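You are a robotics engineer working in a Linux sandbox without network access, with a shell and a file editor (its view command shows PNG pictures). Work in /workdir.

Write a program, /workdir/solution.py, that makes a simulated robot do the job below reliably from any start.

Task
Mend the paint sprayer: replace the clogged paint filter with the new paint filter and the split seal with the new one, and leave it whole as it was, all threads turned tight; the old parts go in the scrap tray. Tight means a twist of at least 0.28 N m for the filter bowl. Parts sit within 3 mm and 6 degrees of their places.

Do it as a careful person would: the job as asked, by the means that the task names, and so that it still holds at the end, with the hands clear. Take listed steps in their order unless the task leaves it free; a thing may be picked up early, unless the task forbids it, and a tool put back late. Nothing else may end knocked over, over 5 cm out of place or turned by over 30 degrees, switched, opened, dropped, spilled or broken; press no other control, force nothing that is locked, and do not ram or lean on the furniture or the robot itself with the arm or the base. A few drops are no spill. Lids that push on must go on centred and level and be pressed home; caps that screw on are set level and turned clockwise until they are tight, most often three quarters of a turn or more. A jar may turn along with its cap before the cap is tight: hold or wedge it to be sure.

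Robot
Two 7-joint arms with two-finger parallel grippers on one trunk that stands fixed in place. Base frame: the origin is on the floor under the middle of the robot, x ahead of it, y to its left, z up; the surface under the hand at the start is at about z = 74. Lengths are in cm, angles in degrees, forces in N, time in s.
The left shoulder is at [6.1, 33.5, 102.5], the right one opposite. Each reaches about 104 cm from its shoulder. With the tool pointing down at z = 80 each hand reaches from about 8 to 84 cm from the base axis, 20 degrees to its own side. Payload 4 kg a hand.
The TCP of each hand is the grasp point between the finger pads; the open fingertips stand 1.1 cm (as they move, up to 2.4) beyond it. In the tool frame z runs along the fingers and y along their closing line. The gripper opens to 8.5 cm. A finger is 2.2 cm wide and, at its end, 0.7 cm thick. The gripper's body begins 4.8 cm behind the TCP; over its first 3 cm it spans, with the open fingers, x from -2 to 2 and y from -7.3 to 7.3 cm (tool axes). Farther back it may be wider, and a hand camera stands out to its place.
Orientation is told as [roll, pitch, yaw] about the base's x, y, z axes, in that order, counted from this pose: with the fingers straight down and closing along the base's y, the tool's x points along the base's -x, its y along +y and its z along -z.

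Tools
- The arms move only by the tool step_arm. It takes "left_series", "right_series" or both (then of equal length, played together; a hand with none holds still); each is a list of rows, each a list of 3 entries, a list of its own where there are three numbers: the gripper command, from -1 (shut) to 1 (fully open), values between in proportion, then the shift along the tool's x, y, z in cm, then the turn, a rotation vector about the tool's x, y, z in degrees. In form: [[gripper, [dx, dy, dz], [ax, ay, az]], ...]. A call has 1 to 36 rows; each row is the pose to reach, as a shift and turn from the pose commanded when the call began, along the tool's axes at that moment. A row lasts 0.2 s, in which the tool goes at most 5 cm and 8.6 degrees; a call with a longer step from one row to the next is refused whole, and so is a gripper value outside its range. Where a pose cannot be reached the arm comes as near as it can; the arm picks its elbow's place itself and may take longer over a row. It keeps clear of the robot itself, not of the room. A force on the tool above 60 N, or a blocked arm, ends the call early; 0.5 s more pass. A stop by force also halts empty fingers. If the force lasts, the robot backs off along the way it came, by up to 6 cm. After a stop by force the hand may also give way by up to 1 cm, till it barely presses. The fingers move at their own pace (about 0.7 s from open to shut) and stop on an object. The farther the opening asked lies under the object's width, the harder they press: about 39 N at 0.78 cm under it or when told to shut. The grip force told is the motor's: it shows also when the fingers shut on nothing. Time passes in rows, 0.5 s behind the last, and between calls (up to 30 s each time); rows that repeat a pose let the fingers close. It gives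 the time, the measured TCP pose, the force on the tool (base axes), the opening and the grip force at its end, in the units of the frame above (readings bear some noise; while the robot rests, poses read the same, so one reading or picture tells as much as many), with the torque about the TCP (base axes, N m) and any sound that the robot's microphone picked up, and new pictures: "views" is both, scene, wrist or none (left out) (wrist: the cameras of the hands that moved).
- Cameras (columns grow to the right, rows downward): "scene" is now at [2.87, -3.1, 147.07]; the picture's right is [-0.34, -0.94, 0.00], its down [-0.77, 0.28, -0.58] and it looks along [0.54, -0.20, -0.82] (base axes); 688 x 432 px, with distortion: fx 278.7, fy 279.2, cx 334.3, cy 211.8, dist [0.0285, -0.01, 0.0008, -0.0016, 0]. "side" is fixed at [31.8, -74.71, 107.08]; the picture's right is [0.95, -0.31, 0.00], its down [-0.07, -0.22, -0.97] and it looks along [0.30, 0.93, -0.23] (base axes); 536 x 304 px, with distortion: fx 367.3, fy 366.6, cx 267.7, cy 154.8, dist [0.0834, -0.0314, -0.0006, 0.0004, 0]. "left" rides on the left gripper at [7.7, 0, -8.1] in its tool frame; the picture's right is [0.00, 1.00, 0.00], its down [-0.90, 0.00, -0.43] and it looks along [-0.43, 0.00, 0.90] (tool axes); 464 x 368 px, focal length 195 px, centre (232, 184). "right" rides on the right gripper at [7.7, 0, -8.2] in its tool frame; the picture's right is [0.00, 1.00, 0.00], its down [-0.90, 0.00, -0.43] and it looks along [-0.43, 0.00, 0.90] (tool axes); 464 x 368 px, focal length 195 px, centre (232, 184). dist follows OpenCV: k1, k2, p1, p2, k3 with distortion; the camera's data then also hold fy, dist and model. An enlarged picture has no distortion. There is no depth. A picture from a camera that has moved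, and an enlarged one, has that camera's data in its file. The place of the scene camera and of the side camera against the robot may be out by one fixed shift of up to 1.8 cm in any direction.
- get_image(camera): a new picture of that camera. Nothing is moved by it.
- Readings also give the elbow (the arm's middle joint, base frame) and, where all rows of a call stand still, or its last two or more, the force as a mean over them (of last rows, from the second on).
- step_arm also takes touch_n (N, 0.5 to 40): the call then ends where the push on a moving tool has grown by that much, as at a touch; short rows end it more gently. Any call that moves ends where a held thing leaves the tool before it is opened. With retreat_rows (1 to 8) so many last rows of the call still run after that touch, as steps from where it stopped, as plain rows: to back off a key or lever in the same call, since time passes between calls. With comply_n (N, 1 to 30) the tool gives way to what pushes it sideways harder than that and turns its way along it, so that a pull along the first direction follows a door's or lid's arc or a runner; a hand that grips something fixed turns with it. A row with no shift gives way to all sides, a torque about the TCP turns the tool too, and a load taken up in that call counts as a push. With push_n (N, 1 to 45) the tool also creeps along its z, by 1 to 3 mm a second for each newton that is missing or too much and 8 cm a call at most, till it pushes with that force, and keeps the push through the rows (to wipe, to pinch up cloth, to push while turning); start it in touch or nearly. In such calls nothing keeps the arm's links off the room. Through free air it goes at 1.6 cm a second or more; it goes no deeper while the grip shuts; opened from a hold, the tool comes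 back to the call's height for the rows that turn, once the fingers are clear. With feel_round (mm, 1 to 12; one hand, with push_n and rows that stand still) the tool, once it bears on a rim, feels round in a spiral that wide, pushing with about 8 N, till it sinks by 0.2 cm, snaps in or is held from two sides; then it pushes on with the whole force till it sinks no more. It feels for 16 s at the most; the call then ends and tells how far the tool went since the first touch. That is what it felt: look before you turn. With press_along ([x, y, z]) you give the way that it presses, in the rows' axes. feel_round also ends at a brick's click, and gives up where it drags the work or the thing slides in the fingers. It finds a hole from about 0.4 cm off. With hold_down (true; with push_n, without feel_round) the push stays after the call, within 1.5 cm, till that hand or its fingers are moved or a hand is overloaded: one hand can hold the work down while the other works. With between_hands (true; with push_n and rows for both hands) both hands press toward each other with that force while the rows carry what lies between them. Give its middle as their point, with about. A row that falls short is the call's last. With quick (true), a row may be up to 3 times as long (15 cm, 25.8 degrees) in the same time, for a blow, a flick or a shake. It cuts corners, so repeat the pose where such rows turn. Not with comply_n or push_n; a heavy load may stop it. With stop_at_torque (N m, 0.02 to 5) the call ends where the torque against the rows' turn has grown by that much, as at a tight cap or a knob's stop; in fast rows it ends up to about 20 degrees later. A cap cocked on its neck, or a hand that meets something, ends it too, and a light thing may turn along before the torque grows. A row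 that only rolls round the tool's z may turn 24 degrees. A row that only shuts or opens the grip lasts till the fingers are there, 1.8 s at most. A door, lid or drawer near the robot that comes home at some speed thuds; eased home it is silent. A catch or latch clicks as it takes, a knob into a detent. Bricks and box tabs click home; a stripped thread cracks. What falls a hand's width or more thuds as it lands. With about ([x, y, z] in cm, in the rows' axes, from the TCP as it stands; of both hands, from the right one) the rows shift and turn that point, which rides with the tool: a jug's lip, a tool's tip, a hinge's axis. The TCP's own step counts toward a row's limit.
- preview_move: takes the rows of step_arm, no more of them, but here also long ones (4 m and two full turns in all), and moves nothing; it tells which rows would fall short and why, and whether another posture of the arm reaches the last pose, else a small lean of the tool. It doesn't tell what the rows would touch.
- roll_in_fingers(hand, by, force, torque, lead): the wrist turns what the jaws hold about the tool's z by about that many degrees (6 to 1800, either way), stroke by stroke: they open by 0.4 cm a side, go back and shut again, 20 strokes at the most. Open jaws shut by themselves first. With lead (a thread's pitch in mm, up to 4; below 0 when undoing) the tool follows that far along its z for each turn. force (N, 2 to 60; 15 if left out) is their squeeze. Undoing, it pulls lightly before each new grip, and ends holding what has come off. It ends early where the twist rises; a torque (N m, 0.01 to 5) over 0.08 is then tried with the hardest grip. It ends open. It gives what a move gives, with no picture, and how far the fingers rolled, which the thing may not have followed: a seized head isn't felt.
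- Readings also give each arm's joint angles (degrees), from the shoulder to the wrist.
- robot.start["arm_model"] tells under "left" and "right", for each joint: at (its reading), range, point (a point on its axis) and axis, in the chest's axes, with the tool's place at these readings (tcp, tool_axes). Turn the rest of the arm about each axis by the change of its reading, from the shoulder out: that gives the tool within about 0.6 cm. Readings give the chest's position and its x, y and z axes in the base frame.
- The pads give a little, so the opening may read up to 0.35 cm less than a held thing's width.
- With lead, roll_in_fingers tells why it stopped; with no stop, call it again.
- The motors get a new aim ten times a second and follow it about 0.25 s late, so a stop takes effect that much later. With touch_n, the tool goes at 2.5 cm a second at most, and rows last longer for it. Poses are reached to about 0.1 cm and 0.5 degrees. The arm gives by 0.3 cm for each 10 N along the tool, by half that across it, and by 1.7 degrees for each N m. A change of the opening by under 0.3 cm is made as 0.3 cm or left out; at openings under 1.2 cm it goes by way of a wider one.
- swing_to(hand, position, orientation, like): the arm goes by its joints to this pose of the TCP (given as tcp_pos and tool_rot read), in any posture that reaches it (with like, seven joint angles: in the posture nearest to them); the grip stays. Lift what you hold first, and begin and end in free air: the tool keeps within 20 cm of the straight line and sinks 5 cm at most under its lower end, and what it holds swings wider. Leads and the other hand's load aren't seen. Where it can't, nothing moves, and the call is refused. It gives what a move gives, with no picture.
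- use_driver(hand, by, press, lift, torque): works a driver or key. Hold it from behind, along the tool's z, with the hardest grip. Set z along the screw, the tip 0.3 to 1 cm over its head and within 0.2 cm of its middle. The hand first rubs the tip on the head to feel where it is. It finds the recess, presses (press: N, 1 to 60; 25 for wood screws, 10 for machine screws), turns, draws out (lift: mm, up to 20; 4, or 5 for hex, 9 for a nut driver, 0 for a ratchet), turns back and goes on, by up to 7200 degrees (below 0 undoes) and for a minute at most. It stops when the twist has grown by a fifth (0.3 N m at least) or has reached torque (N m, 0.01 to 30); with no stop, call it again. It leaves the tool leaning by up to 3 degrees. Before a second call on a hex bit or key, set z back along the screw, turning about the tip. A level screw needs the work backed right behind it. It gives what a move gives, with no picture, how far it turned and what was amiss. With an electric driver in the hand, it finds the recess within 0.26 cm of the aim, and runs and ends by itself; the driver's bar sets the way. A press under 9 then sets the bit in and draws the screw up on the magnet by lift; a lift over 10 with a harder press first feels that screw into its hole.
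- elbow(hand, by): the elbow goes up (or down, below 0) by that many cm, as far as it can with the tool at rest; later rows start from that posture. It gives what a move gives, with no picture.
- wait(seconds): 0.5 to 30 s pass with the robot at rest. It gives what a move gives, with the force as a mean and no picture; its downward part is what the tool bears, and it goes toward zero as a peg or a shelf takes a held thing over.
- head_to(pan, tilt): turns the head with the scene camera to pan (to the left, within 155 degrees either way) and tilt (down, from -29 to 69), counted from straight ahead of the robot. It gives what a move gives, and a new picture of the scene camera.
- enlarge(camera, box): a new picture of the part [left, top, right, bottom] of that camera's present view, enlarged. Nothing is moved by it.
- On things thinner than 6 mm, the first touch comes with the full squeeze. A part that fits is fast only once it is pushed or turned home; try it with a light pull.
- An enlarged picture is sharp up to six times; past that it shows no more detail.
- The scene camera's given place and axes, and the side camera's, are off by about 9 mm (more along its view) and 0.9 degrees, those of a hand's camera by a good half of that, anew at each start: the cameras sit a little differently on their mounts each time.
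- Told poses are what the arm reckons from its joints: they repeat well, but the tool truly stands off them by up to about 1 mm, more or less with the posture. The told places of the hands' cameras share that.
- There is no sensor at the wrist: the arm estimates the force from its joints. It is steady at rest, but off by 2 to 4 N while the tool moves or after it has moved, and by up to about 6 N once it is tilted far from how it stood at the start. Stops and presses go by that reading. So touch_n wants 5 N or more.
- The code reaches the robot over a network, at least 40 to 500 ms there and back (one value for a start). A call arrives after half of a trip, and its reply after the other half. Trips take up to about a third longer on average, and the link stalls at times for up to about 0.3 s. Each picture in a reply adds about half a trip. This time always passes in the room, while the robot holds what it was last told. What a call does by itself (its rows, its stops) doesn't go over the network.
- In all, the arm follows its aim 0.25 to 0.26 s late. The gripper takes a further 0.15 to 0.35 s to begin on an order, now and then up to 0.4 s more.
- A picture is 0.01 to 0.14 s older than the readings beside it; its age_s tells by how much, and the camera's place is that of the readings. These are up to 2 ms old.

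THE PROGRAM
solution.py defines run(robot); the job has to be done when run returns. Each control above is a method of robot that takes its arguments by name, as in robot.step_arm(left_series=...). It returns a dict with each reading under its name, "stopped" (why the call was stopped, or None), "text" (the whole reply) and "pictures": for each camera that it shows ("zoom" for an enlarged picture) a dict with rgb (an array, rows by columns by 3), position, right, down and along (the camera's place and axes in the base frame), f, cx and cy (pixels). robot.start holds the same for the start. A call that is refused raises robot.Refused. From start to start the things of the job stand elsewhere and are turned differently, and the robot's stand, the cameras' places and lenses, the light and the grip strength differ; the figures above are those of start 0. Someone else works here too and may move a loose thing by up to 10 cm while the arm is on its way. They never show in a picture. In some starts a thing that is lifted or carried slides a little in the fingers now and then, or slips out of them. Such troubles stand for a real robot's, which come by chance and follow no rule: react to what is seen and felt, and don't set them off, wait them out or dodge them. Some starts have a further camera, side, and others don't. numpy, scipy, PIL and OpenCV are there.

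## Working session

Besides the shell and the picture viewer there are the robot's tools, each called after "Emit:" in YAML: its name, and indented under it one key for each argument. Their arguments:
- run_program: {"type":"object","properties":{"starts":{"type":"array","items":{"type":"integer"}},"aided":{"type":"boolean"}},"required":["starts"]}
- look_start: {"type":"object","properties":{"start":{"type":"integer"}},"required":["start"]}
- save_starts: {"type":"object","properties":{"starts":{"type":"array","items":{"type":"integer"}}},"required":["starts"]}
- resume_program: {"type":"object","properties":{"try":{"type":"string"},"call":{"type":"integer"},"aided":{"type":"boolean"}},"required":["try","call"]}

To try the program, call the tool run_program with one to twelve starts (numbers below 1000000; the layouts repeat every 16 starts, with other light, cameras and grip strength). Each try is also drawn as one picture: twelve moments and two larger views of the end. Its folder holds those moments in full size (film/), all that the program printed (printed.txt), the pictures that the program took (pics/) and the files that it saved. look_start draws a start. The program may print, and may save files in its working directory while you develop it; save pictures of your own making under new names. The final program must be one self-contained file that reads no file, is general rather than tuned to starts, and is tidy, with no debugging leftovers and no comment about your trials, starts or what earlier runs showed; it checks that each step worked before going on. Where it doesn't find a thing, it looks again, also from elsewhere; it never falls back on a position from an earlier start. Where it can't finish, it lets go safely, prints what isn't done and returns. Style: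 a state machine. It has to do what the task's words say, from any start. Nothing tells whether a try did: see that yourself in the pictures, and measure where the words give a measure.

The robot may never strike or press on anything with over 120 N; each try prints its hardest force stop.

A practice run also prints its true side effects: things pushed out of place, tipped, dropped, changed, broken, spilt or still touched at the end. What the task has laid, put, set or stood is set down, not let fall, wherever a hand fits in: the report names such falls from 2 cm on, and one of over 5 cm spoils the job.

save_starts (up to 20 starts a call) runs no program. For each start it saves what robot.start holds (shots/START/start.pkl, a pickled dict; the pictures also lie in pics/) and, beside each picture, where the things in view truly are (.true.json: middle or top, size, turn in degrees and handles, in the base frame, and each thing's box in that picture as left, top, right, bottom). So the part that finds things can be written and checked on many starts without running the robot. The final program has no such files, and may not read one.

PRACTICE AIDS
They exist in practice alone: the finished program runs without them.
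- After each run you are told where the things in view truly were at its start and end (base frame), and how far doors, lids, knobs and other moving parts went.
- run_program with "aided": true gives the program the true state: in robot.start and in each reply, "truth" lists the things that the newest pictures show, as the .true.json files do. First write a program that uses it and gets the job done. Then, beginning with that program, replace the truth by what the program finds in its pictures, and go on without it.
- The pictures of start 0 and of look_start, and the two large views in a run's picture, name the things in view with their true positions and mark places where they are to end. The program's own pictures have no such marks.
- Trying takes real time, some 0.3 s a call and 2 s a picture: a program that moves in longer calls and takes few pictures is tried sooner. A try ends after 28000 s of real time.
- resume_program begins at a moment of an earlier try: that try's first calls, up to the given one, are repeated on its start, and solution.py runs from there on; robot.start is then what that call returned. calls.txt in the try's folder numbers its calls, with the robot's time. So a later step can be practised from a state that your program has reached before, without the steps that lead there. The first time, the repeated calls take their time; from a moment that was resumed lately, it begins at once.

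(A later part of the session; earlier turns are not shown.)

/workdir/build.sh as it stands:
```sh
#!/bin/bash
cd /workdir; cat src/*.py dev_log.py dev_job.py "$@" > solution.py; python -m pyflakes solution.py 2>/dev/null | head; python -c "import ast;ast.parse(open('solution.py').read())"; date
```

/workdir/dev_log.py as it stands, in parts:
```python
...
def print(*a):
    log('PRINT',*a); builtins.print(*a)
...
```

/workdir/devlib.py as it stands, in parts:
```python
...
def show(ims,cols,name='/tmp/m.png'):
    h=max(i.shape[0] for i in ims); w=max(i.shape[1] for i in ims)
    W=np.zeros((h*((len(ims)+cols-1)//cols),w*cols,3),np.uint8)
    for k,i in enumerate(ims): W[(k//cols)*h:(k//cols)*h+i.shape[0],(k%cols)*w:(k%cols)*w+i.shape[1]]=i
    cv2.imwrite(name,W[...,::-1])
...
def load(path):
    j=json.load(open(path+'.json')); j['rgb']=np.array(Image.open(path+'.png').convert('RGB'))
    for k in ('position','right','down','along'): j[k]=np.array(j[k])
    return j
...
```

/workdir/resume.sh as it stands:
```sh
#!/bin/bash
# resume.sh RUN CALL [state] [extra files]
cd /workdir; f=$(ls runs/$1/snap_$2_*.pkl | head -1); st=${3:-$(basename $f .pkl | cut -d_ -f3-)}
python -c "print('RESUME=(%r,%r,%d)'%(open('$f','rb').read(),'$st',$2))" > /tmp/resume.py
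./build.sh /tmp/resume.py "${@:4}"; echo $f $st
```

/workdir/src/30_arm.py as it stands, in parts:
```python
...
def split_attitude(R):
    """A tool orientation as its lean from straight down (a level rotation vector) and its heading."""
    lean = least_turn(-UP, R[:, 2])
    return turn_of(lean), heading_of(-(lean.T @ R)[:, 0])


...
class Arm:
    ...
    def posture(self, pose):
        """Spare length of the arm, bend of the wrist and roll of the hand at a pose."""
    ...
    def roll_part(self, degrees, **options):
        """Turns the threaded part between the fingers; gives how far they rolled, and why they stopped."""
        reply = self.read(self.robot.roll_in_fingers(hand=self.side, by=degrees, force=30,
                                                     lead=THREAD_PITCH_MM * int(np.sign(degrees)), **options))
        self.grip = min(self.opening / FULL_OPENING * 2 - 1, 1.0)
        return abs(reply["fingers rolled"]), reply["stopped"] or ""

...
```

Emit:
resume_program:
  try: "023_start104"
  call: 104
  aided: true

```text
start 104: the program ran to its end; ended at 332 s after 11 calls; force stops 0; side effects: sprayer bowl on the floor; picture: runs/025_start104/film.png
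truly, at the start (base frame, cm): new seal middle [66.5, -7.5, 76.6], turned -180.0 degrees; new paint filter middle [75.9, -10.2, 78.8], turned -151.0 degrees; filter bowl middle [59.0, 5.0, 84.6], turned -90.0 degrees; scrap tray top [53.9, -11.3, 74.4], turned -109.0 degrees; scrap tray middle [53.9, -11.3, 75.5], turned -109.0 degrees
truly, at the end (base frame, cm): new seal middle [66.5, -7.5, 76.6], turned -180.0 degrees; new paint filter middle [75.9, -10.2, 78.8], turned -151.0 degrees; filter bowl middle [25.6, -34.7, 2.6], turned 162.0 degrees; clogged paint filter middle [54.9, -13.2, 75.6], turned 72.0 degrees; split seal middle [59.0, 5.0, 81.0], turned -90.0 degrees; scrap tray top [53.9, -11.3, 74.4], turned -109.0 degrees; scrap tray middle [53.9, -11.3, 75.5], turned -109.0 degrees; tub of joint compound middle [52.0, -57.0, 93.5], turned -76.0 degrees; countertop sample middle [55.0, 39.5, 74.9], turned 3.0 degrees; door sample middle [70.0, 39.5, 74.9], turned -4.0 degrees; leaflet middle [96.4, -6.0, 87.3], turned -102.0 degrees
truly, parts that move: brown mailer right front ear turns from 90 (shut) to 0 (open) degrees: -0 at the start, -0 to -0 on the way, -0 at the end; brown mailer right inner wall turns from 90 (shut) to 0 (open) degrees: 0 at the start, 0 to 0 on the way, 0 at the end; brown mailer right wall top turns from 90 (shut) to 0 (open) degrees: 0 at the start, 0 to 0 on the way, 0 at the end
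['left_tcp_pos: [58.98, 4.98, 83.16]', 'left_contact_force: [0.1, -1.4, -1.0]', 'left_opening: 5.72', 'left_grasp_force: 0.1'] []
[] [('split seal', [59.0, 5.0, 81.0], 0)]
['left_tcp_pos: [58.94, 4.72, 83.56]', 'left_contact_force: [-5.3, -3.0, 5.7]', 'left_opening: 3.36', 'left_grasp_force: 18.0'] [('split seal', [59.1, 5.1, 81.2], 5)]
[] [('split seal', [59.1, 5.1, 81.2], 5)]
['left_tcp_pos: [58.94, 4.73, 83.56]', 'left_contact_force: [-3.4, -3.8, -0.2]', 'left_opening: 3.36', 'left_grasp_force: 17.6'] [('split seal', [59.1, 5.1, 81.2], 5)]
[] [('split seal', [59.1, 5.1, 81.2], 5)]
['left_tcp_pos: [58.95, 4.73, 83.57]', 'left_contact_force: [-1.0, -4.5, -6.3]', 'left_opening: 3.36', 'left_grasp_force: 17.9'] [('split seal', [59.1, 5.1, 81.2], 6)]
[] [('split seal', [59.0, 5.1, 81.2], 6)]
['left_tcp_pos: [58.95, 4.74, 83.59]', 'left_contact_force: [1.3, -5.3, -12.3]', 'left_opening: 3.36', 'left_grasp_force: 18.1'] [('split seal', [59.0, 5.1, 81.2], 6)]
[] [('split seal', [59.0, 5.1, 81.2], 6)]
['left_tcp_pos: [59.01, 5.04, 84.72]', 'left_contact_force: [-0.8, -1.0, -1.2]', 'left_opening: 2.56', 'left_grasp_force: 0.1', 'stopped in row 2 (left hand): the held thing left the tool; the commanded pose is now the measured one'] [('split seal', [59.0, 5.0, 81.0], 0)]
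[] [('split seal', [59.0, 5.0, 81.0], 0)]
```

```bash
cd /workdir; python - <<'E'
from devlib import *
ims=[]
for d in ('runs/024_start110','runs/025_start104'):
    fs=[f for f in sorted(glob.glob(d+'/pics/*zoom*.png'))]
    print(len(fs),fs[-6:])
    ims+=[np.array(Image.open(f).convert('RGB')) for f in fs[-6:][:3]]
show(ims,3)
E
```

```text
6 ['runs/024_start110/pics/126_zoom.png', 'runs/024_start110/pics/128_zoom.png', 'runs/024_start110/pics/131_zoom.png', 'runs/024_start110/pics/133_zoom.png', 'runs/024_start110/pics/135_zoom.png', 'runs/024_start110/pics/137_zoom.png']
6 ['runs/025_start104/pics/126_zoom.png', 'runs/025_start104/pics/128_zoom.png', 'runs/025_start104/pics/131_zoom.png', 'runs/025_start104/pics/133_zoom.png', 'runs/025_start104/pics/135_zoom.png', 'runs/025_start104/pics/137_zoom.png']
```

View /tmp/m.png

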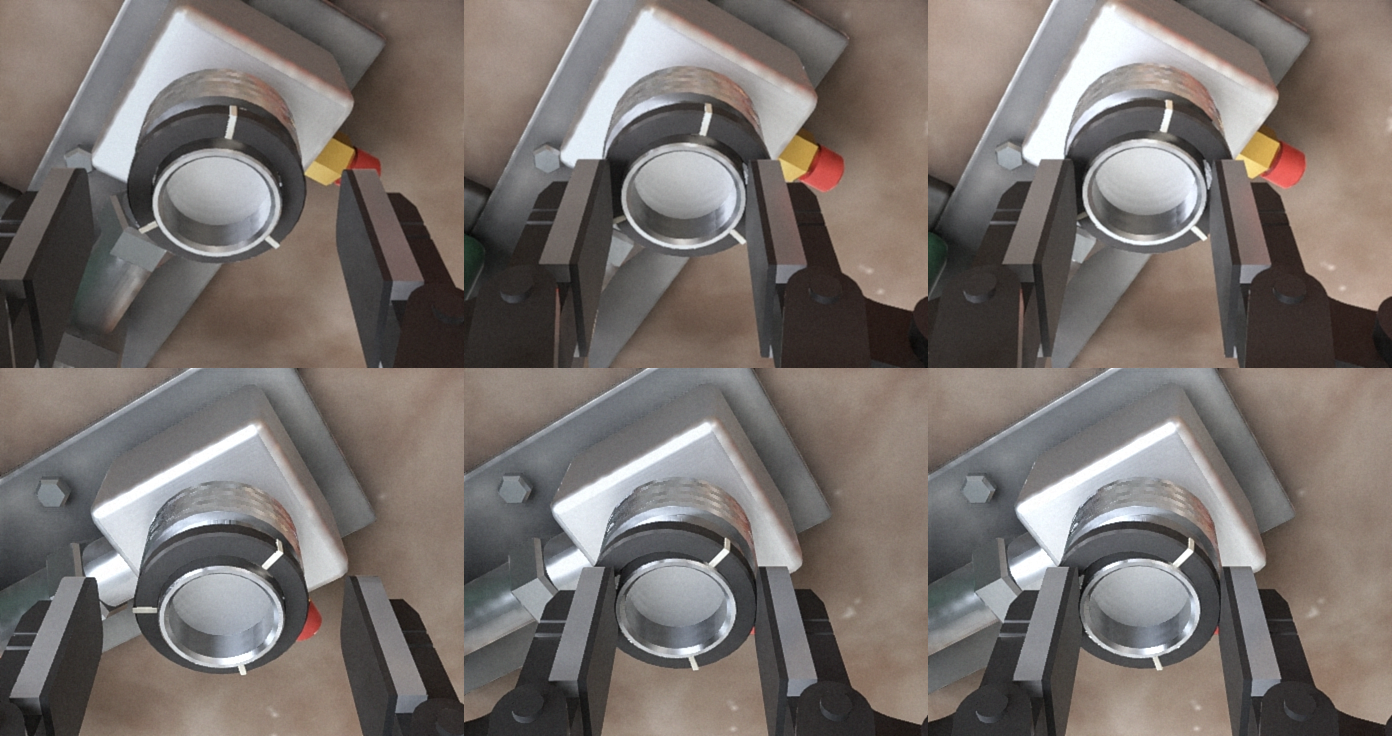

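```bash
cd /workdir; cat > /tmp/x.py <<'E'
_rd=Arm.read
def read(self,reply):
    r=_rd(self,reply); log(self.side,self.pose.p,'hd',round(split_attitude(self.pose.R)[1]),'J',reply[self.side+'_joint angles'],'elbow',reply[self.side+'_elbow'],'roll',self.roll,'model',np.round(self.posture(self.pose),1)); return r
Arm.read=read
E
./resume.sh 023_start107 67 "" /tmp/x.py
```

```text
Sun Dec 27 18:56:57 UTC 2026
runs/023_start107/snap_67_scrap_filter.pkl scrap_filter
```

Emit:
resume_program:
  try: "023_start107"
  call: 67
  aided: true

```text
start 107: the program ran to its end; ended at 373 s after 33 calls; force stops 0; side effects: sprayer old seal is still touched; picture: runs/026_start107/film.png
truly, at the start (base frame, cm): new seal middle [66.5, -2.5, 76.6], turned 180.0 degrees; new paint filter middle [70.9, 2.5, 77.6], turned -135.0 degrees; filter bowl middle [59.0, 10.0, 84.6], turned -90.0 degrees; scrap tray top [54.3, -2.3, 74.4], turned -112.0 degrees; tub of joint compound middle [52.0, -52.0, 93.5], turned -76.0 degrees
truly, at the end (base frame, cm): new seal middle [66.5, -2.5, 76.6], turned 180.0 degrees; new paint filter middle [70.9, 2.5, 77.6], turned -135.0 degrees; filter bowl middle [48.7, 25.0, 79.4], turned -131.0 degrees; clogged paint filter middle [56.3, -2.0, 75.6], turned 68.0 degrees; split seal middle [55.9, 1.8, 89.2], turned -26.0 degrees; scrap tray top [54.3, -2.3, 74.4], turned -112.0 degrees; scrap tray middle [54.3, -2.3, 75.5], turned -112.0 degrees; tub of joint compound middle [52.0, -52.0, 93.5], turned -76.0 degrees; leaflet middle [90.2, 8.8, 87.3], turned -83.0 degrees; cup of water middle [51.0, -72.0, 93.5], turned -86.0 degrees
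truly, parts that move: brown mailer right inner wall turns from 90 (shut) to 0 (open) degrees: 0 at the start, 0 to 0 on the way, 0 at the end; brown mailer right wall top turns from 90 (shut) to 0 (open) degrees: 0 at the start, 0 to 0 on the way, 0 at the end; brown mailer right front ear turns from 90 (shut) to 0 (open) degrees: -0 at the start, -0 to -0 on the way, -0 at the end; brown mailer right outer wall turns from 90 (shut) to 0 (open) degrees: 0 at the start, 0 to 0 on the way, 0 at the end; brown mailer right back ear turns from 90 (shut) to 0 (open) degrees: 0 at the start, 0 to 0 on the way, 0 at the end
scrap_seal: the left hand was stopped: the way is out of reach
```

```bash
cd /workdir; cut -c1-220 runs/026_start107/log.txt
```

```text
[ 67    0.0   0.4] STATE scrap_filter
[ 67    0.0   1.0] GRIP old filter left slant 45 at [57.82  9.28 88.18] lean [ 22. -39.] hd -150 posture [  24.8   58.1 -128.8] risk 0.0 part [59.1  10.02 84.4 ] truth None
[ 68  294.3   1.0] left [48.36 24.98 89.16] hd -165 J [17.9, 26.4, 10.5, 103.6, -6.3, 50.1, -20.0] elbow [24.1, 27.7, 140.08] roll -20.0 model [ 27.1  50.9 -38.3]
[ 69  297.7   1.0] left [57.76  9.19 92.69] hd -150 J [71.7, 41.1, 40.3, 98.3, 29.8, 36.4, -95.0] elbow [15.39, 6.68, 133.91] roll -95.0 model [  23.9   60.6 -122.1]
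[ 70  297.7   1.0] old filter [59.04 10.02 88.  ] 0.7873010189640421
[ 71  299.9   1.0] left [57.74  9.31 92.69] hd -150 J [71.7, 41.2, 40.2, 98.2, 29.9, 36.8, -94.8] elbow [15.39, 6.62, 133.92] roll -94.8 model [  23.9   60.9 -121.7]
[ 72  302.8   1.0] left [57.77  9.32 88.18] hd -150 J [71.8, 46.4, 40.8, 100.1, 29.6, 31.2, -98.4] elbow [16.3, 4.0, 131.2] roll -98.4 model [  24.8   58.2 -128.4]
[ 73  305.6   1.0] left [57.77  9.33 88.21] hd -150 J [71.8, 46.4, 40.8, 100.1, 29.6, 31.2, -98.4] elbow [16.2, 4.0, 131.19] roll -98.4 model [  24.8   58.3 -128.3]
[ 74  307.8   1.0] left [57.8   9.33 89.73] hd -150 J [71.8, 44.6, 40.7, 99.6, 29.6, 33.0, -97.1] elbow [16.01, 4.89, 132.09] roll -97.1 model [  24.5   59.1 -126.1]
[ 75  309.4   1.0] left [57.73  9.3  92.63] hd -150 J [71.9, 41.3, 40.5, 98.2, 29.6, 36.6, -94.6] elbow [15.38, 6.5, 133.8] roll -94.6 model [  23.9   60.9 -121.8]
[ 76  316.5   1.1] left [54.2   2.21 93.  ] hd 41 J [50.0, 26.6, 7.7, 112.8, 73.7, 19.8, 28.5] elbow [18.61, 18.89, 140.1] roll 28.5 model [31.4 32.9 23.1]
[ 77  320.6   1.1] left [52.88 -0.33 81.51] hd -22 J [36.4, 42.8, -9.2, 122.4, 145.0, 34.7, 19.5] elbow [29.3, 16.5, 133.41] roll 19.5 model [36.7 36.9 25.2]
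[ 77  320.6   1.1] HOVER old filter [56.37 -1.81 75.58] [-0.92  0.38  0.  ] lean [-17. -42.] hd -22 posture [36.4 41.4 19.3] risk 12.5 open 2.31
[ 79  324.2   1.1] left [52.99 -0.28 78.36] hd -22 J [35.2, 48.0, -10.7, 122.2, 147.9, 39.4, 17.3] elbow [31.81, 15.5, 130.7] roll 17.3 model [36.6 40.5 20.6]
[ 80  325.8   1.1] left [52.95 -0.42 78.4 ] hd -22 J [35.4, 48.0, -10.7, 122.1, 147.7, 39.4, 17.3] elbow [31.71, 15.38, 130.71] roll 17.3 model [36.6 40.4 20.8]
[ 81  327.2   1.1] left [52.83 -0.38 78.3 ] hd -22 J [35.6, 47.7, -10.4, 121.8, 147.0, 38.2, 17.9] elbow [31.6, 15.4, 130.9] roll 17.9 model [36.4 39.4 21.6]
[ 82  328.7   1.2] left [52.83 -0.36 78.36] hd -22 J [35.4, 48.0, -10.8, 122.3, 147.6, 39.6, 17.3] elbow [31.7, 15.42, 130.69] roll 17.3 model [36.6 40.4 20.7]
[ 83  330.2   1.2] left [52.83 -0.37 78.37] hd -22 J [35.4, 48.0, -10.8, 122.3, 147.6, 39.6, 17.3] elbow [31.7, 15.42, 130.69] roll 17.3 model [36.6 40.4 20.7]
[ 84  334.5   1.2] left [52.87 -0.43 76.98] hd -22 J [35.0, 50.3, -11.3, 121.9, 148.7, 41.4, 16.6] elbow [32.8, 14.9, 129.41] roll 16.6 model [36.5 41.9 19. ]
[ 84  334.5   1.2] LOWER gap -0.08 F [ 2.  -2.   0.6] open 2.31
[ 85  336.6   1.2] left [52.87 -0.43 76.98] hd -22 J [35.0, 50.3, -11.3, 121.9, 148.7, 41.4, 16.6] elbow [32.8, 14.9, 129.41] roll 16.6 model [36.5 41.9 19. ]
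[ 86  338.9   1.2] left [52.92 -0.45 81.43] hd -22 J [36.1, 42.8, -9.7, 121.8, 143.6, 33.9, 21.1] elbow [29.41, 16.61, 133.4] roll 21.1 model [36.4 35.9 26.7]
[ 87  338.9   1.2] STATE scrap_seal
[ 87  338.9   3.1] GRIP old seal left slant 0 at [59.1  10.02 83.19] lean [0. 0.] hd 120 posture [14.3 59.1 28. ] risk 1.3 part [59.1  10.02 81.04] truth ([59.0, 10.0, 81.0], 0)
[ 88  343.6   3.1] left [52.92 -0.44 81.4 ] hd -22 J [36.1, 42.9, -9.7, 121.8, 143.6, 33.9, 21.1] elbow [29.41, 16.61, 133.4] roll 21.1 model [36.4 35.9 26.6]
[ 89  350.9   3.1] left [59.05 10.06 87.72] hd 120 J [54.6, 61.3, 74.1, 73.3, 122.0, -84.4, -107.0] elbow [28.39, 3.3, 122.1] roll -107.0 model [13.5 64.4 28.4]
[ 90  350.9   3.1] old seal [59.02 10.03 74.  ] 0.7152777777777778
[ 91  353.2   3.1] left [59.06 10.   87.69] hd 120 J [54.2, 61.4, 73.8, 72.7, 122.0, -84.9, -107.1] elbow [28.61, 3.39, 122.11] roll -107.1 model [13.2 65.1 28.7]
[ 92  356.2   3.1] left [59.07 10.07 83.19] hd 120 J [54.4, 65.1, 72.6, 75.6, 118.7, -81.1, -105.0] elbow [29.19, 2.41, 119.71] roll -105.0 model [14.3 59.2 28.1]
[ 93  357.7   3.1] left [58.98  9.91 83.23] hd 120 J [54.5, 65.0, 72.5, 75.6, 118.8, -81.0, -104.7] elbow [29.1, 2.29, 119.69] roll -104.7 model [14.3 59.2 28.5]
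[ 94  359.1   3.1] left [59.07 10.06 83.14] hd 120 J [54.8, 65.0, 72.7, 76.2, 118.6, -80.4, -104.8] elbow [29.0, 2.22, 119.72] roll -104.8 model [14.5 58.4 27.7]
[ 95  360.7   3.1] left [58.96 10.03 83.23] hd 120 J [54.6, 65.2, 72.7, 75.4, 119.1, -81.3, -105.4] elbow [29.09, 2.2, 119.6] roll -105.4 model [14.3 59.6 27.6]
[ 96  362.1   3.2] left [59.06 10.06 83.25] hd 120 J [54.3, 65.0, 72.5, 75.6, 118.8, -81.1, -105.1] elbow [29.21, 2.41, 119.67] roll -105.1 model [14.3 59.3 28.1]
[ 97  364.3   3.2] left [59.05 10.06 83.15] hd 120 J [54.3, 65.1, 72.5, 75.6, 118.7, -81.0, -105.0] elbow [29.21, 2.41, 119.67] roll -105.0 model [14.3 59.1 28.1]
[ 98  366.5   3.2] left [59.02 10.09 84.69] hd 120 J [54.4, 63.8, 73.1, 74.9, 119.8, -82.3, -105.6] elbow [29.01, 2.71, 120.49] roll -105.6 model [14.  61.  28.3]
[ 99  368.1   3.2] left [59.05 10.07 87.72] hd 120 J [54.2, 61.5, 74.1, 72.9, 121.8, -85.1, -106.9] elbow [28.59, 3.29, 122.02] roll -106.9 model [13.2 65.1 28.8]
[100  372.3   3.4] step_arm {'views': 'none'} -> ['left hand out of reach, approached as far as the arm can: row 13 (row 13: joint 7 at its end (1 is at the shoulder); short by 0.7 cm and 5.0 degrees)']
[100  372.3   3.4] left [55.86  1.85 91.23] hd -176 J [62.0, 76.2, 106.3, 67.6, 97.0, -110.1, -175.4] elbow [26.4, -2.58, 112.02] roll -175.4 model [ 11.3  71.  -43.1]
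[100  372.3   3.4] PRINT scrap_seal: the left hand was stopped: the way is out of reach
```

```bash
cd /workdir; python - <<'E'
import pickle
s=pickle.load(open('shots/0/start.pkl','rb'))
for k in ('left','right'):
    m=s['arm_model'][k]; print(k,{a:b for a,b in m.items() if a in('at','range')})
E
grep -h "HOVER\|GRIP" runs/023_start10[0-2]/log.txt runs/023_start10[569]/log.txt | cut -c20-200; grep -h "fit gap\|feel_round\|filter set\|seal set\|rolled" runs/023_start10[0-2]/log.txt runs/023_start10[569]/log.txt | cut -c20-220 | sed 's/roll_in_fingers//'
```

```text
left {'at': [7.97, 13.97, -22.15, 72.89, 5.23, 94.21, 150.9], 'range': [[-175.0, 175.0], [-126.0, 126.0], [-175.0, 175.0], [2.0, 145.0], [-175.0, 175.0], [-117.0, 117.0], [-175.0, 175.0]]}
right {'at': [-21.77, 11.54, -50.53, 77.8, 8.88, 94.67, 152.41], 'range': [[-175.0, 175.0], [-126.0, 126.0], [-175.0, 175.0], [2.0, 145.0], [-175.0, 175.0], [-117.0, 117.0], [-175.0, 175.0]]}
GRIP bowl left slant 0 at [59.    4.99 89.43] lean [0. 0.] hd 30 posture [ 10.9  70.1 115.1] risk 0.0 part [59.    4.99 84.6 ] truth ([59.0, 5.0, 84.6], 0)
HOVER bowl [48.18 20.98 79.4 ] [0. 0. 1.] lean [ 0. -0.] hd 135 posture [27.9 44.4 15.2] risk 0.0 open 4.86
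GRIP old filter left slant 45 at [59.    6.47 88.18] lean [-45.   0.] hd 90 posture [ 19.9  51.3 115. ] risk 0.0 part [59.    4.99 84.4 ] truth ([59.0, 5.0, 84.4], 0)
HOVER old filter [ 50.87 -18.83  75.58] [-0.14  0.99  0.  ] lean [-45.  -6.] hd -82 posture [ 24.3  23.8 -38.4] risk 11.6 open 2.36
GRIP old seal left slant 0 at [59.    4.99 83.19] lean [0. 0.] hd -165 posture [ 12.3  61.9 -50.7] risk 1.3 part [59.    4.99 81.04] truth ([59.0, 5.0, 81.0], 0)
HOVER old seal [ 54.89 -16.63  74.64] [0. 0. 1.] lean [0. 0.] hd -165 posture [  3.4  74.3 -64.5] risk 2.3 open 3.99
GRIP new seal right slant 0 at [66.44 -7.45 78.44] lean [0. 0.] hd -45 posture [   7.3   66.4 -106.1] risk 1.1 part [66.44 -7.45 76.64] truth ([66.5, -7.5, 76.6], 0)
HOVER new seal [59.    4.99 81.04] [0. 0. 1.] lean [0. 0.] hd -30 posture [   7.    70.8 -108.7] risk 2.0 open 3.99
GRIP new filter right slant -45 at [71.9  -2.55 76.85] lean [45.  1.] hd -89 posture [   6.5   60.  -105.1] risk 21.3 part [71.84  1.22 75.35] truth ([72.0, 1.2, 75.2], 90)
HOVER new filter [59.    4.99 84.4 ] [0. 0. 1.] lean [-12. -43.] hd -15 posture [ 19.   56.7 -62.6] risk 0.0 open 2.32
GRIP bowl left slant 0 at [48.15 20.97 84.38] lean [0. 0.] hd 52 posture [27.8 44.6 98.3] risk 0.0 part [48.15 20.97 79.55] truth ([47.9, 20.9, 79.4], 0)
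HOVER bowl [59.    4.99 85.4 ] [0. 0. 1.] lean [0. 0.] hd 30 posture [ 10.6  71.2 115.3] risk 0.0 open 4.98
GRIP bowl right slant 0 at [58.93  0.05 89.43] lean [0. 0.] hd -135 posture [ 8.1 74.5 -7.2] risk 0.0 part [58.93  0.05 84.6 ] truth ([59.0, 0.0, 84.6], 0)
HOVER bowl [48.14 17.26 79.4 ] [0. 0. 1.] lean [-0. -0.] hd -30 posture [  6.3  73.5 -94.9] risk 0.5 open 5.0
GRIP old filter right slant 45 at [58.93 -1.42 88.18] lean [45. -0.] hd -90 posture [  18.8   48.9 -111.2] risk 0.0 part [58.93  0.05 84.4 ] truth ([59.0, 0.0, 84.4], 0)
HOVER old filter [ 54.61 -10.69  75.58] [-0.99  0.14  0.  ] lean [ -6. -45.] hd -8 posture [ 38.   50.5 -14.5] risk 12.5 open 2.35
GRIP old seal right slant 0 at [58.93  0.05 83.19] lean [0. 0.] hd -135 posture [ 9.6 66.4 -6.5] risk 1.3 part [58.93  0.05 81.04] truth ([59.0, 0.0, 81.0], 0)
HOVER old seal [ 52.41 -14.72  74.64] [0. 0. 1.] lean [0. 0.] hd -105 posture [ 22.9  41.1 -40.2] risk 2.3 open 4.0
GRIP new seal right slant 0 at [ 66.59 -12.37  78.44] lean [0. 0.] hd -30 posture [   8.7   63.6 -124.7] risk 1.1 part [ 66.59 -12.37  76.64] truth ([66.5, -12.5, 76.6], 0)
HOVER new seal [58.93  0.05 81.04] [0. 0. 1.] lean [0. 0.] hd -30 posture [   9.6   66.  -111.4] risk 2.0 open 4.13
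GRIP new filter right slant 0 at [51.52  1.73 81.16] lean [-0. -0.] hd -38 posture [ 14.9  56.4 -95.7] risk 0.2 part [51.52  1.72 77.62] truth ([51.5, 1.6, 77.6], 0)
HOVER new filter [58.93  0.05 84.4 ] [0. 0. 1.] lean [0. 0.] hd -45 posture [  8.5  72.5 -97. ] risk 0.0 open 2.35
GRIP bowl right slant 0 at [48.16 17.27 84.46] lean [ 0. -0.] hd 123 posture [  6.2  73.8 112.3] risk 0.1 part [48.17 17.28 79.63] truth ([48.0, 17.2, 79.4], 0)
HOVER bowl [58.93  0.05 85.4 ] [0. 0. 1.] lean [0. 0.] hd 120 posture [ 7.9 75.6 97.7] risk 0.0 open 4.97
GRIP bowl left slant 0 at [59.05  5.07 89.43] lean [0. 0.] hd 60 posture [10.9 70.  85.2] risk 0.0 part [59.05  5.07 84.6 ] truth ([59.0, 5.0, 84.6], 0)
HOVER bowl [48.24 21.07 79.4 ] [0. 0. 1.] lean [-0. -0.] hd 135 posture [27.9 44.5 15.5] risk 0.0 open 4.92
GRIP old filter left slant 45 at [59.05  6.55 88.18] lean [-45.   0.] hd 90 posture [ 19.9  51.3 115.2] risk 0.0 part [59.05  5.07 84.4 ] truth ([59.0, 5.0, 84.4], 0)
HOVER old filter [ 51.07 -11.74  75.58] [-0.1  1.   0. ] lean [-45.  -4.] hd -85 posture [ 26.7  28.7 -35.3] risk 11.9 open 2.36
GRIP old seal left slant 0 at [59.05  5.07 83.19] lean [0. 0.] hd 180 posture [ 12.4  61.8 -35.7] risk 1.3 part [59.05  5.07 81.04] truth ([59.0, 5.0, 81.0], 0)
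HOVER old seal [55.19 -9.74 74.64] [0. 0. 1.] lean [0. 0.] hd 180 posture [  8.   63.6 -47.4] risk 2.3 open 4.12
GRIP new seal right slant 0 at [66.44 -7.56 78.44] lean [0. 0.] hd 135 posture [ 7.1 66.7 73.6] risk 1.2 part [66.44 -7.56 76.64] truth ([66.5, -7.5, 76.6], 0)
HOVER new seal [59.05  5.07 81.04] [0. 0. 1.] lean [0. 0.] hd 150 posture [ 6.8 71.3 71. ] risk 2.0 open 4.01
GRIP new filter right slant -30 at [ 79.67 -12.69  81.28] lean [-15. -26.] hd -29 posture [   6.4   55.6 -104.8] risk 0.0 part [ 80.2  -13.    77.91] truth ([80.3, -13.0, 77.6], 0)
HOVER new filter [59.05  5.07 84.4 ] [0. 0. 1.] lean [  0. -30.] hd 0 posture [ 18.6  42.3 -98.6] risk 0.0 open 2.32
GRIP bowl left slant 0 at [48.23 21.12 84.33] lean [-0. -0.] hd 40 posture [ 28.   44.  110.2] risk 0.1 part [48.25 21.11 79.5 ] truth ([48.1, 21.1, 79.4], 0)
HOVER bowl [59.05  5.07 85.4 ] [0. 0. 1.] lean [0. 0.] hd 30 posture [ 10.7  71.1 115.3] risk 0.0 open 4.92
GRIP bowl left slant 0 at [58.99  4.95 89.43] lean [0. 0.] hd 30 posture [ 10.8  70.2 115.1] risk 0.0 part [58.99  4.95 84.6 ] truth ([59.0, 5.0, 84.6], 0)
HOVER bowl [48.22 20.97 79.4 ] [0. 0. 1.] lean [0. 0.] hd 135 posture [27.6 44.8 15.4] risk 0.0 open 4.88
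GRIP old filter left slant 45 at [58.99  6.43 88.18] lean [-45.   0.] hd 90 posture [ 19.8  51.3 114.9] risk 0.0 part [58.99  4.95 84.4 ] truth ([59.0, 5.0, 84.4], 0)
HOVER old filter [ 49.05 -17.76  75.58] [0.01 1.   0.  ] lean [-45.   0.] hd -90 posture [ 23.2  29.3 -46.1] risk 11.6 open 2.36
GRIP old seal left slant 0 at [58.99  4.95 83.19] lean [0. 0.] hd -150 posture [ 12.3  62.1 -65.7] risk 1.3 part [58.99  4.95 81.04] truth ([59.0, 5.0, 81.0], 0)
HOVER old seal [ 53.36 -16.19  74.64] [0. 0. 1.] lean [0. 0.] hd 180 posture [  4.7  70.8 -50.8] risk 2.0 open 4.08
GRIP new seal right slant 0 at [66.53 -7.59 78.44] lean [0. 0.] hd -15 posture [   7.1   66.8 -136.5] risk 1.1 part [66.53 -7.59 76.64] truth ([66.5, -7.5, 76.6], 0)
HOVER new seal [58.99  4.95 81.04] [0. 0. 1.] lean [0. 0.] hd -30 posture [   6.9   71.  -108.9] risk 2.0 open 4.01
GRIP new filter right slant -15 at [ 77.63 -10.72  81.17] lean [ -3. -14.] hd -12 posture [   4.3   63.3 -139.9] risk 0.0 part [ 77.92 -10.79  77.67] truth ([77.9, -10.7, 77.6], 0)
HOVER new filter [58.99  4.95 84.4 ] [0. 0. 1.] lean [  0. -15.] hd 0 posture [  12.5   55.8 -125.6] risk 0.0 open 2.32
GRIP bowl left slant 0 at [48.25 20.95 84.25] lean [-0. -0.] hd 47 posture [ 27.7  44.3 103.1] risk 0.0 part [48.25 20.94 79.42] truth ([48.3, 20.9, 79.4], 0)
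HOVER bowl [58.99  4.95 85.4 ] [0. 0. 1.] lean [0. 0.] hd 30 posture [ 10.5  71.3 115.2] risk 0.0 open 4.92
GRIP bowl left slant 0 at [58.98  5.01 89.43] lean [0. 0.] hd 120 posture [11.1 69.8 25. ] risk 0.0 part [58.98  5.01 84.6 ] truth ([59.0, 5.0, 84.6], 0)
HOVER bowl [48.19 19.81 79.4 ] [0. 0. 1.] lean [ 0. -0.] hd -165 posture [ 27.7  44.6 -46. ] risk 0.0 open 4.89
GRIP old filter left slant 45 at [57.7   4.27 88.18] lean [ 22. -39.] hd -150 posture [  21.4   61.8 -126. ] risk 0.0 part [58.98  5.01 84.4 ] truth ([59.0, 5.0, 84.4], 0)
HOVER old filter [ 50.04 -18.61  75.58] [0.06 1.   0.  ] lean [-45.   3.] hd -93 posture [ 21.1  31.8 -52.5] risk 11.6 open 2.32
GRIP old seal left slant 0 at [58.98  5.01 83.19] lean [0. 0.] hd -150 posture [ 12.6  61.6 -65.8] risk 1.3 part [58.98  5.01 81.04] truth ([59.0, 5.0, 81.0], 0)
HOVER old seal [ 54.42 -17.26  74.64] [0. 0. 1.] lean [0. 0.] hd 180 posture [  3.4  74.2 -50.2] risk 2.1 open 4.08
GRIP new seal right slant 0 at [66.37 -7.47 78.44] lean [0. 0.] hd 180 posture [ 7.3 66.5 28.8] risk 1.1 part [66.37 -7.47 76.64] truth ([66.5, -7.5, 76.6], 0)
HOVER new seal [58.98  5.01 81.04] [0. 0. 1.] lean [0. 0.] hd -150 posture [ 6.9 71.  11.2] risk 2.0 open 4.08
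GRIP new filter left slant -15 at [75.05  1.93 81.19] lean [  3. -14.] hd 13 posture [  3.6  66.3 131.5] risk 0.0 part [75.35  1.97 77.69] truth ([75.4, 2.0, 77.6], 0)
HOVER new filter [58.98  5.01 84.4 ] [0. 0. 1.] lean [  4. -14.] hd 15 posture [ 17.3  52.  112.5] risk 0.0 open 2.32
GRIP bowl left slant 0 at [48.15 19.83 84.36] lean [ 0. -0.] hd 35 posture [ 27.7  44.8 113.1] risk 0.0 part [48.16 19.87 79.53] truth ([48.1, 19.9, 79.4], 0)
HOVER bowl [58.98  5.01 85.4 ] [0. 0. 1.] lean [0. 0.] hd 30 posture [ 10.8  70.9 115.1] risk 0.0 open 4.91
GRIP bowl left slant 0 at [63.97 10.11 89.43] lean [0. 0.] hd 120 posture [ 8.8 73.5 32.2] risk 0.0 part [63.97 10.11 84.6 ] truth ([64.0, 10.0, 84.6], 0)
HOVER bowl [53.15 24.9  79.4 ] [0. 0. 1.] lean [-0. -0.] hd -165 posture [ 24.3  48.2 -36.9] risk 0.0 open 4.86
GRIP old filter left slant 45 at [62.54  9.72 88.18] lean [ 12. -43.] hd -165 posture [  27.1   45.  -124. ] risk 0.0 part [63.97 10.11 84.4 ] truth ([64.0, 10.0, 84.4], 0)
HOVER old filter [ 56.18 -12.4   75.58] [0.33 0.94 0.  ] lean [-42.  15.] hd -109 posture [ 11.1  57.3 -63.9] risk 11.7 open 2.3
GRIP old seal left slant 0 at [63.97 10.11 83.19] lean [0. 0.] hd -150 posture [ 10.2  65.3 -58.6] risk 1.3 part [63.97 10.11 81.04] truth ([64.0, 10.0, 81.0], 0)
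HOVER old seal [ 60.77 -12.32  74.64] [0. 0. 1.] lean [0. 0.] hd 165 posture [  2.1  78.4 -27.9] risk 2.2 open 4.13
GRIP new seal left slant 10 at [71.11 -2.32 78.43] lean [-5. -9.] hd 150 posture [ 4.5 62.2 -3.3] risk 1.4 part [71.39 -2.48 76.64] truth ([71.5, -2.5, 76.6], 0)
HOVER new seal [63.97 10.11 81.04] [0. 0. 1.] lean [-7. -7.] hd 135 posture [15.5 47.2 19. ] risk 1.9 open 4.13
GRIP new filter right slant -15 at [ 71.42 -10.95  81.12] lean [ -4. -14.] hd -18 posture [   9.7   54.  -125.7] risk 0.0 part [ 71.7  -11.03  77.62] truth ([71.7, -11.1, 77.6], 0)
HOVER new filter [63.97 10.11 84.4 ] [0. 0. 1.] lean [  0. -15.] hd 0 posture [   5.5   67.2 -130.7] risk 0.0 open 2.37
GRIP bowl left slant 0 at [53.1  24.88 84.29] lean [ 0. -0.] hd 37 posture [ 24.3  48.  120.9] risk 0.0 part [53.11 24.88 79.46] truth ([53.0, 25.0, 79.4], 0)
HOVER bowl [63.97 10.11 85.4 ] [0. 0. 1.] lean [0. 0.] hd 30 posture [  8.5  74.6 122.3] risk 0.0 open 4.86
 {'hand': 'left', 'by': -1480.0, 'force': 30, 'lead': -2} -> ['fingers rolled: -850.0', 'strokes: 5']
 {'hand': 'left', 'by': -630.0, 'force': 30, 'lead': -2} -> ['fingers rolled: -630.0', 'strokes: 5']
fit gap -0.04 foot [58.93  5.01 74.  ] nudge 0 0
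seal set (array([-0.12, -0.04,  0.03]), 1.252173754514836)
fit gap 0.21 foot [58.78  4.95 74.  ] nudge 0 0
filter set [-0.26  0.04  0.13] 0.5075914807418029 0.7037037037037037
fit gap 0.13 foot [58.9   4.93 74.  ] nudge 0 0
 {'hand': 'left', 'by': 1800, 'force': 30, 'lead': 2, 'torque': 0.5} -> ['fingers rolled: 780.0', 'strokes: 5']
 {'hand': 'left', 'by': 1800, 'force': 30, 'lead': 2, 'torque': 0.5} -> ['fingers rolled: 656.0', 'strokes: 6', 'stopped: the twist at the wrist rose to the torque asked for']
 {'hand': 'left', 'by': 1800, 'force': 30, 'lead': 2, 'torque': 0.5} -> ['fingers rolled: 1.0', 'strokes: 2', 'stopped: the twist at the wrist rose to the torque asked for']
 {'hand': 'right', 'by': -1480.0, 'force': 30, 'lead': -2} -> ['fingers rolled: -710.0', 'strokes: 5']
 {'hand': 'right', 'by': -770.0, 'force': 30, 'lead': -2} -> ['fingers rolled: -720.0', 'strokes: 5']
 {'hand': 'right', 'by': -120, 'force': 30, 'lead': -2} -> ['fingers rolled: -120.0', 'strokes: 3']
fit gap 0.06 foot [59.13  0.19 74.  ] nudge 0 0
seal set (array([0.12, 0.18, 0.11]), 0.1766124577487655)
fit gap 0.01 foot [59.11  0.17 74.  ] nudge 0 0
filter set [0.16 0.08 0.05] 0.8631463017507489 0.7777777777777778
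fit gap 1.29 foot [59.03  0.02 74.  ] nudge 0 0
step_arm {'views': 'none', 'push_n': 8, 'feel_round': 4, 'press_along': [-0.001745328365898309, 0.0, 0.9999984769132877]} -> ['the right tool went since the first touch: [-0.11, -0.5, -1.24]', 'stopped
after feel_round 0.03 [-0.14 -0.53  0.03] [ 0.8 -1.7 -1.9]
 {'hand': 'right', 'by': 1800, 'force': 30, 'lead': 2, 'torque': 0.5} -> ['fingers rolled: 810.0', 'strokes: 6']
 {'hand': 'right', 'by': 1800, 'force': 30, 'lead': 2, 'torque': 0.5} -> ['fingers rolled: 710.0', 'strokes: 5']
 {'hand': 'right', 'by': 1800, 'force': 30, 'lead': 2, 'torque': 0.5} -> ['fingers rolled: 20.0', 'strokes: 2', 'stopped: the twist at the wrist rose to the torque asked for']
 {'hand': 'right', 'by': 1800, 'force': 30, 'lead': 2, 'torque': 0.5} -> ['fingers rolled: 1.0', 'strokes: 2', 'stopped: the twist at the wrist rose to the torque asked for']
 {'hand': 'left', 'by': -1480.0, 'force': 30, 'lead': -2} -> ['fingers rolled: -820.0', 'strokes: 5']
 {'hand': 'left', 'by': -660.0, 'force': 30, 'lead': -2} -> ['fingers rolled: -660.0', 'strokes: 5']
fit gap -0.0 foot [58.93  4.95 74.  ] nudge 0 0
seal set (array([-0.13, -0.16,  0.07]), 0.49337652300284823)
fit gap 0.12 foot [58.83  4.91 74.  ] nudge 0 0
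filter set [-0.16 -0.15  0.09] 0.40696106269273985 0.8317757009345794
fit gap 0.09 foot [58.95  4.92 74.  ] nudge 0 0
 {'hand': 'left', 'by': 1800, 'force': 30, 'lead': 2, 'torque': 0.5} -> ['fingers rolled: 770.0', 'strokes: 5']
 {'hand': 'left', 'by': 1800, 'force': 30, 'lead': 2, 'torque': 0.5} -> ['fingers rolled: 666.0', 'strokes: 6', 'stopped: the twist at the wrist rose to the torque asked for']
 {'hand': 'left', 'by': 1800, 'force': 30, 'lead': 2, 'torque': 0.5} -> ['fingers rolled: 0.0', 'strokes: 2', 'stopped: the twist at the wrist rose to the torque asked for']
 {'hand': 'left', 'by': -1480.0, 'force': 30, 'lead': -2} -> ['fingers rolled: -851.0', 'strokes: 6']
 {'hand': 'left', 'by': -629.0, 'force': 30, 'lead': -2} -> ['fingers rolled: -629.0', 'strokes: 5']
fit gap 0.06 foot [59.04  4.9  74.  ] nudge 0 0
seal set (array([ 0.05, -0.03,  0.11]), 0.6040119240066669)
fit gap 0.82 foot [59.1   4.88 74.  ] nudge 0 0
step_arm {'views': 'none', 'push_n': 8, 'feel_round': 4, 'press_along': [0.2571327931546962, 0.008433115160977006, 0.9663392826813706]} -> ['the right tool went since the first touch: [-0.01, -0.04, -0
after feel_round 0.12 [-0.02 -0.03  0.12] [ 1.  -1.5  1.7]
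filter set [ 0.05 -0.11  0.09] 0.485611062122149 0.8952380952380953
fit gap 0.06 foot [58.94  4.89 74.  ] nudge 0 0
 {'hand': 'left', 'by': 1800, 'force': 30, 'lead': 2, 'torque': 0.5} -> ['fingers rolled: 770.0', 'strokes: 5']
 {'hand': 'left', 'by': 1800, 'force': 30, 'lead': 2, 'torque': 0.5} -> ['fingers rolled: 666.0', 'strokes: 6', 'stopped: the twist at the wrist rose to the torque asked for']
 {'hand': 'left', 'by': 1800, 'force': 30, 'lead': 2, 'torque': 0.5} -> ['fingers rolled: 0.0', 'strokes: 2', 'stopped: the twist at the wrist rose to the torque asked for']
 {'hand': 'left', 'by': -1480.0, 'force': 30, 'lead': -2} -> ['fingers rolled: -760.0', 'strokes: 5']
 {'hand': 'left', 'by': -720.0, 'force': 30, 'lead': -2} -> ['fingers rolled: -720.0', 'strokes: 5']
fit gap -0.02 foot [58.84  5.06 74.  ] nudge 0 0
seal set (array([-0.15, -0.01,  0.1 ]), 0.6016371740805014)
fit gap 0.88 foot [58.99  4.86 74.  ] nudge 0 0
step_arm {'views': 'none', 'push_n': 8, 'feel_round': 4, 'press_along': [0.24699901272274294, -0.011838465999965374, 0.9689434134338075]} -> ['the left tool went since the first touch: [-0.23, 0.09, -0
after feel_round -0.01 [-0.21  0.08 -0.01] [ 1.4 -0.1  0.2]
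filter set [-0.02 -0.07  0.1 ] 0.7405282008119424 0.8285714285714286
fit gap 0.11 foot [58.9   4.94 74.  ] nudge 0 0
 {'hand': 'left', 'by': 1800, 'force': 30, 'lead': 2, 'torque': 0.5} -> ['fingers rolled: 770.0', 'strokes: 5']
 {'hand': 'left', 'by': 1800, 'force': 30, 'lead': 2, 'torque': 0.5} -> ['fingers rolled: 666.0', 'strokes: 6', 'stopped: the twist at the wrist rose to the torque asked for']
 {'hand': 'left', 'by': 1800, 'force': 30, 'lead': 2, 'torque': 0.5} -> ['fingers rolled: 1.0', 'strokes: 2', 'stopped: the twist at the wrist rose to the torque asked for']
 {'hand': 'left', 'by': -1480.0, 'force': 30, 'lead': -2} -> ['fingers rolled: -760.0', 'strokes: 5']
 {'hand': 'left', 'by': -720.0, 'force': 30, 'lead': -2} -> ['fingers rolled: -720.0', 'strokes: 5']
fit gap -0.03 foot [63.98 10.06 74.  ] nudge 0 0
seal set (array([ 0.03, -0.02,  0.08]), 0.6233250779419811)
fit gap 0.09 foot [63.92 10.01 74.  ] nudge 0 0
filter set [-0.02 -0.09  0.05] 0.3697680366075262 0.8173076923076923
fit gap 0.08 foot [63.93 10.04 74.  ] nudge 0 0
 {'hand': 'left', 'by': 1800, 'force': 30, 'lead': 2, 'torque': 0.5} -> ['fingers rolled: 770.0', 'strokes: 5']
 {'hand': 'left', 'by': 1800, 'force': 30, 'lead': 2, 'torque': 0.5} -> ['fingers rolled: 680.0', 'strokes: 6', 'stopped: the twist at the wrist rose to the torque asked for']
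 {'hand': 'left', 'by': 1800, 'force': 30, 'lead': 2, 'torque': 0.5} -> ['fingers rolled: 1.0', 'strokes: 2', 'stopped: the twist at the wrist rose to the torque asked for']
```

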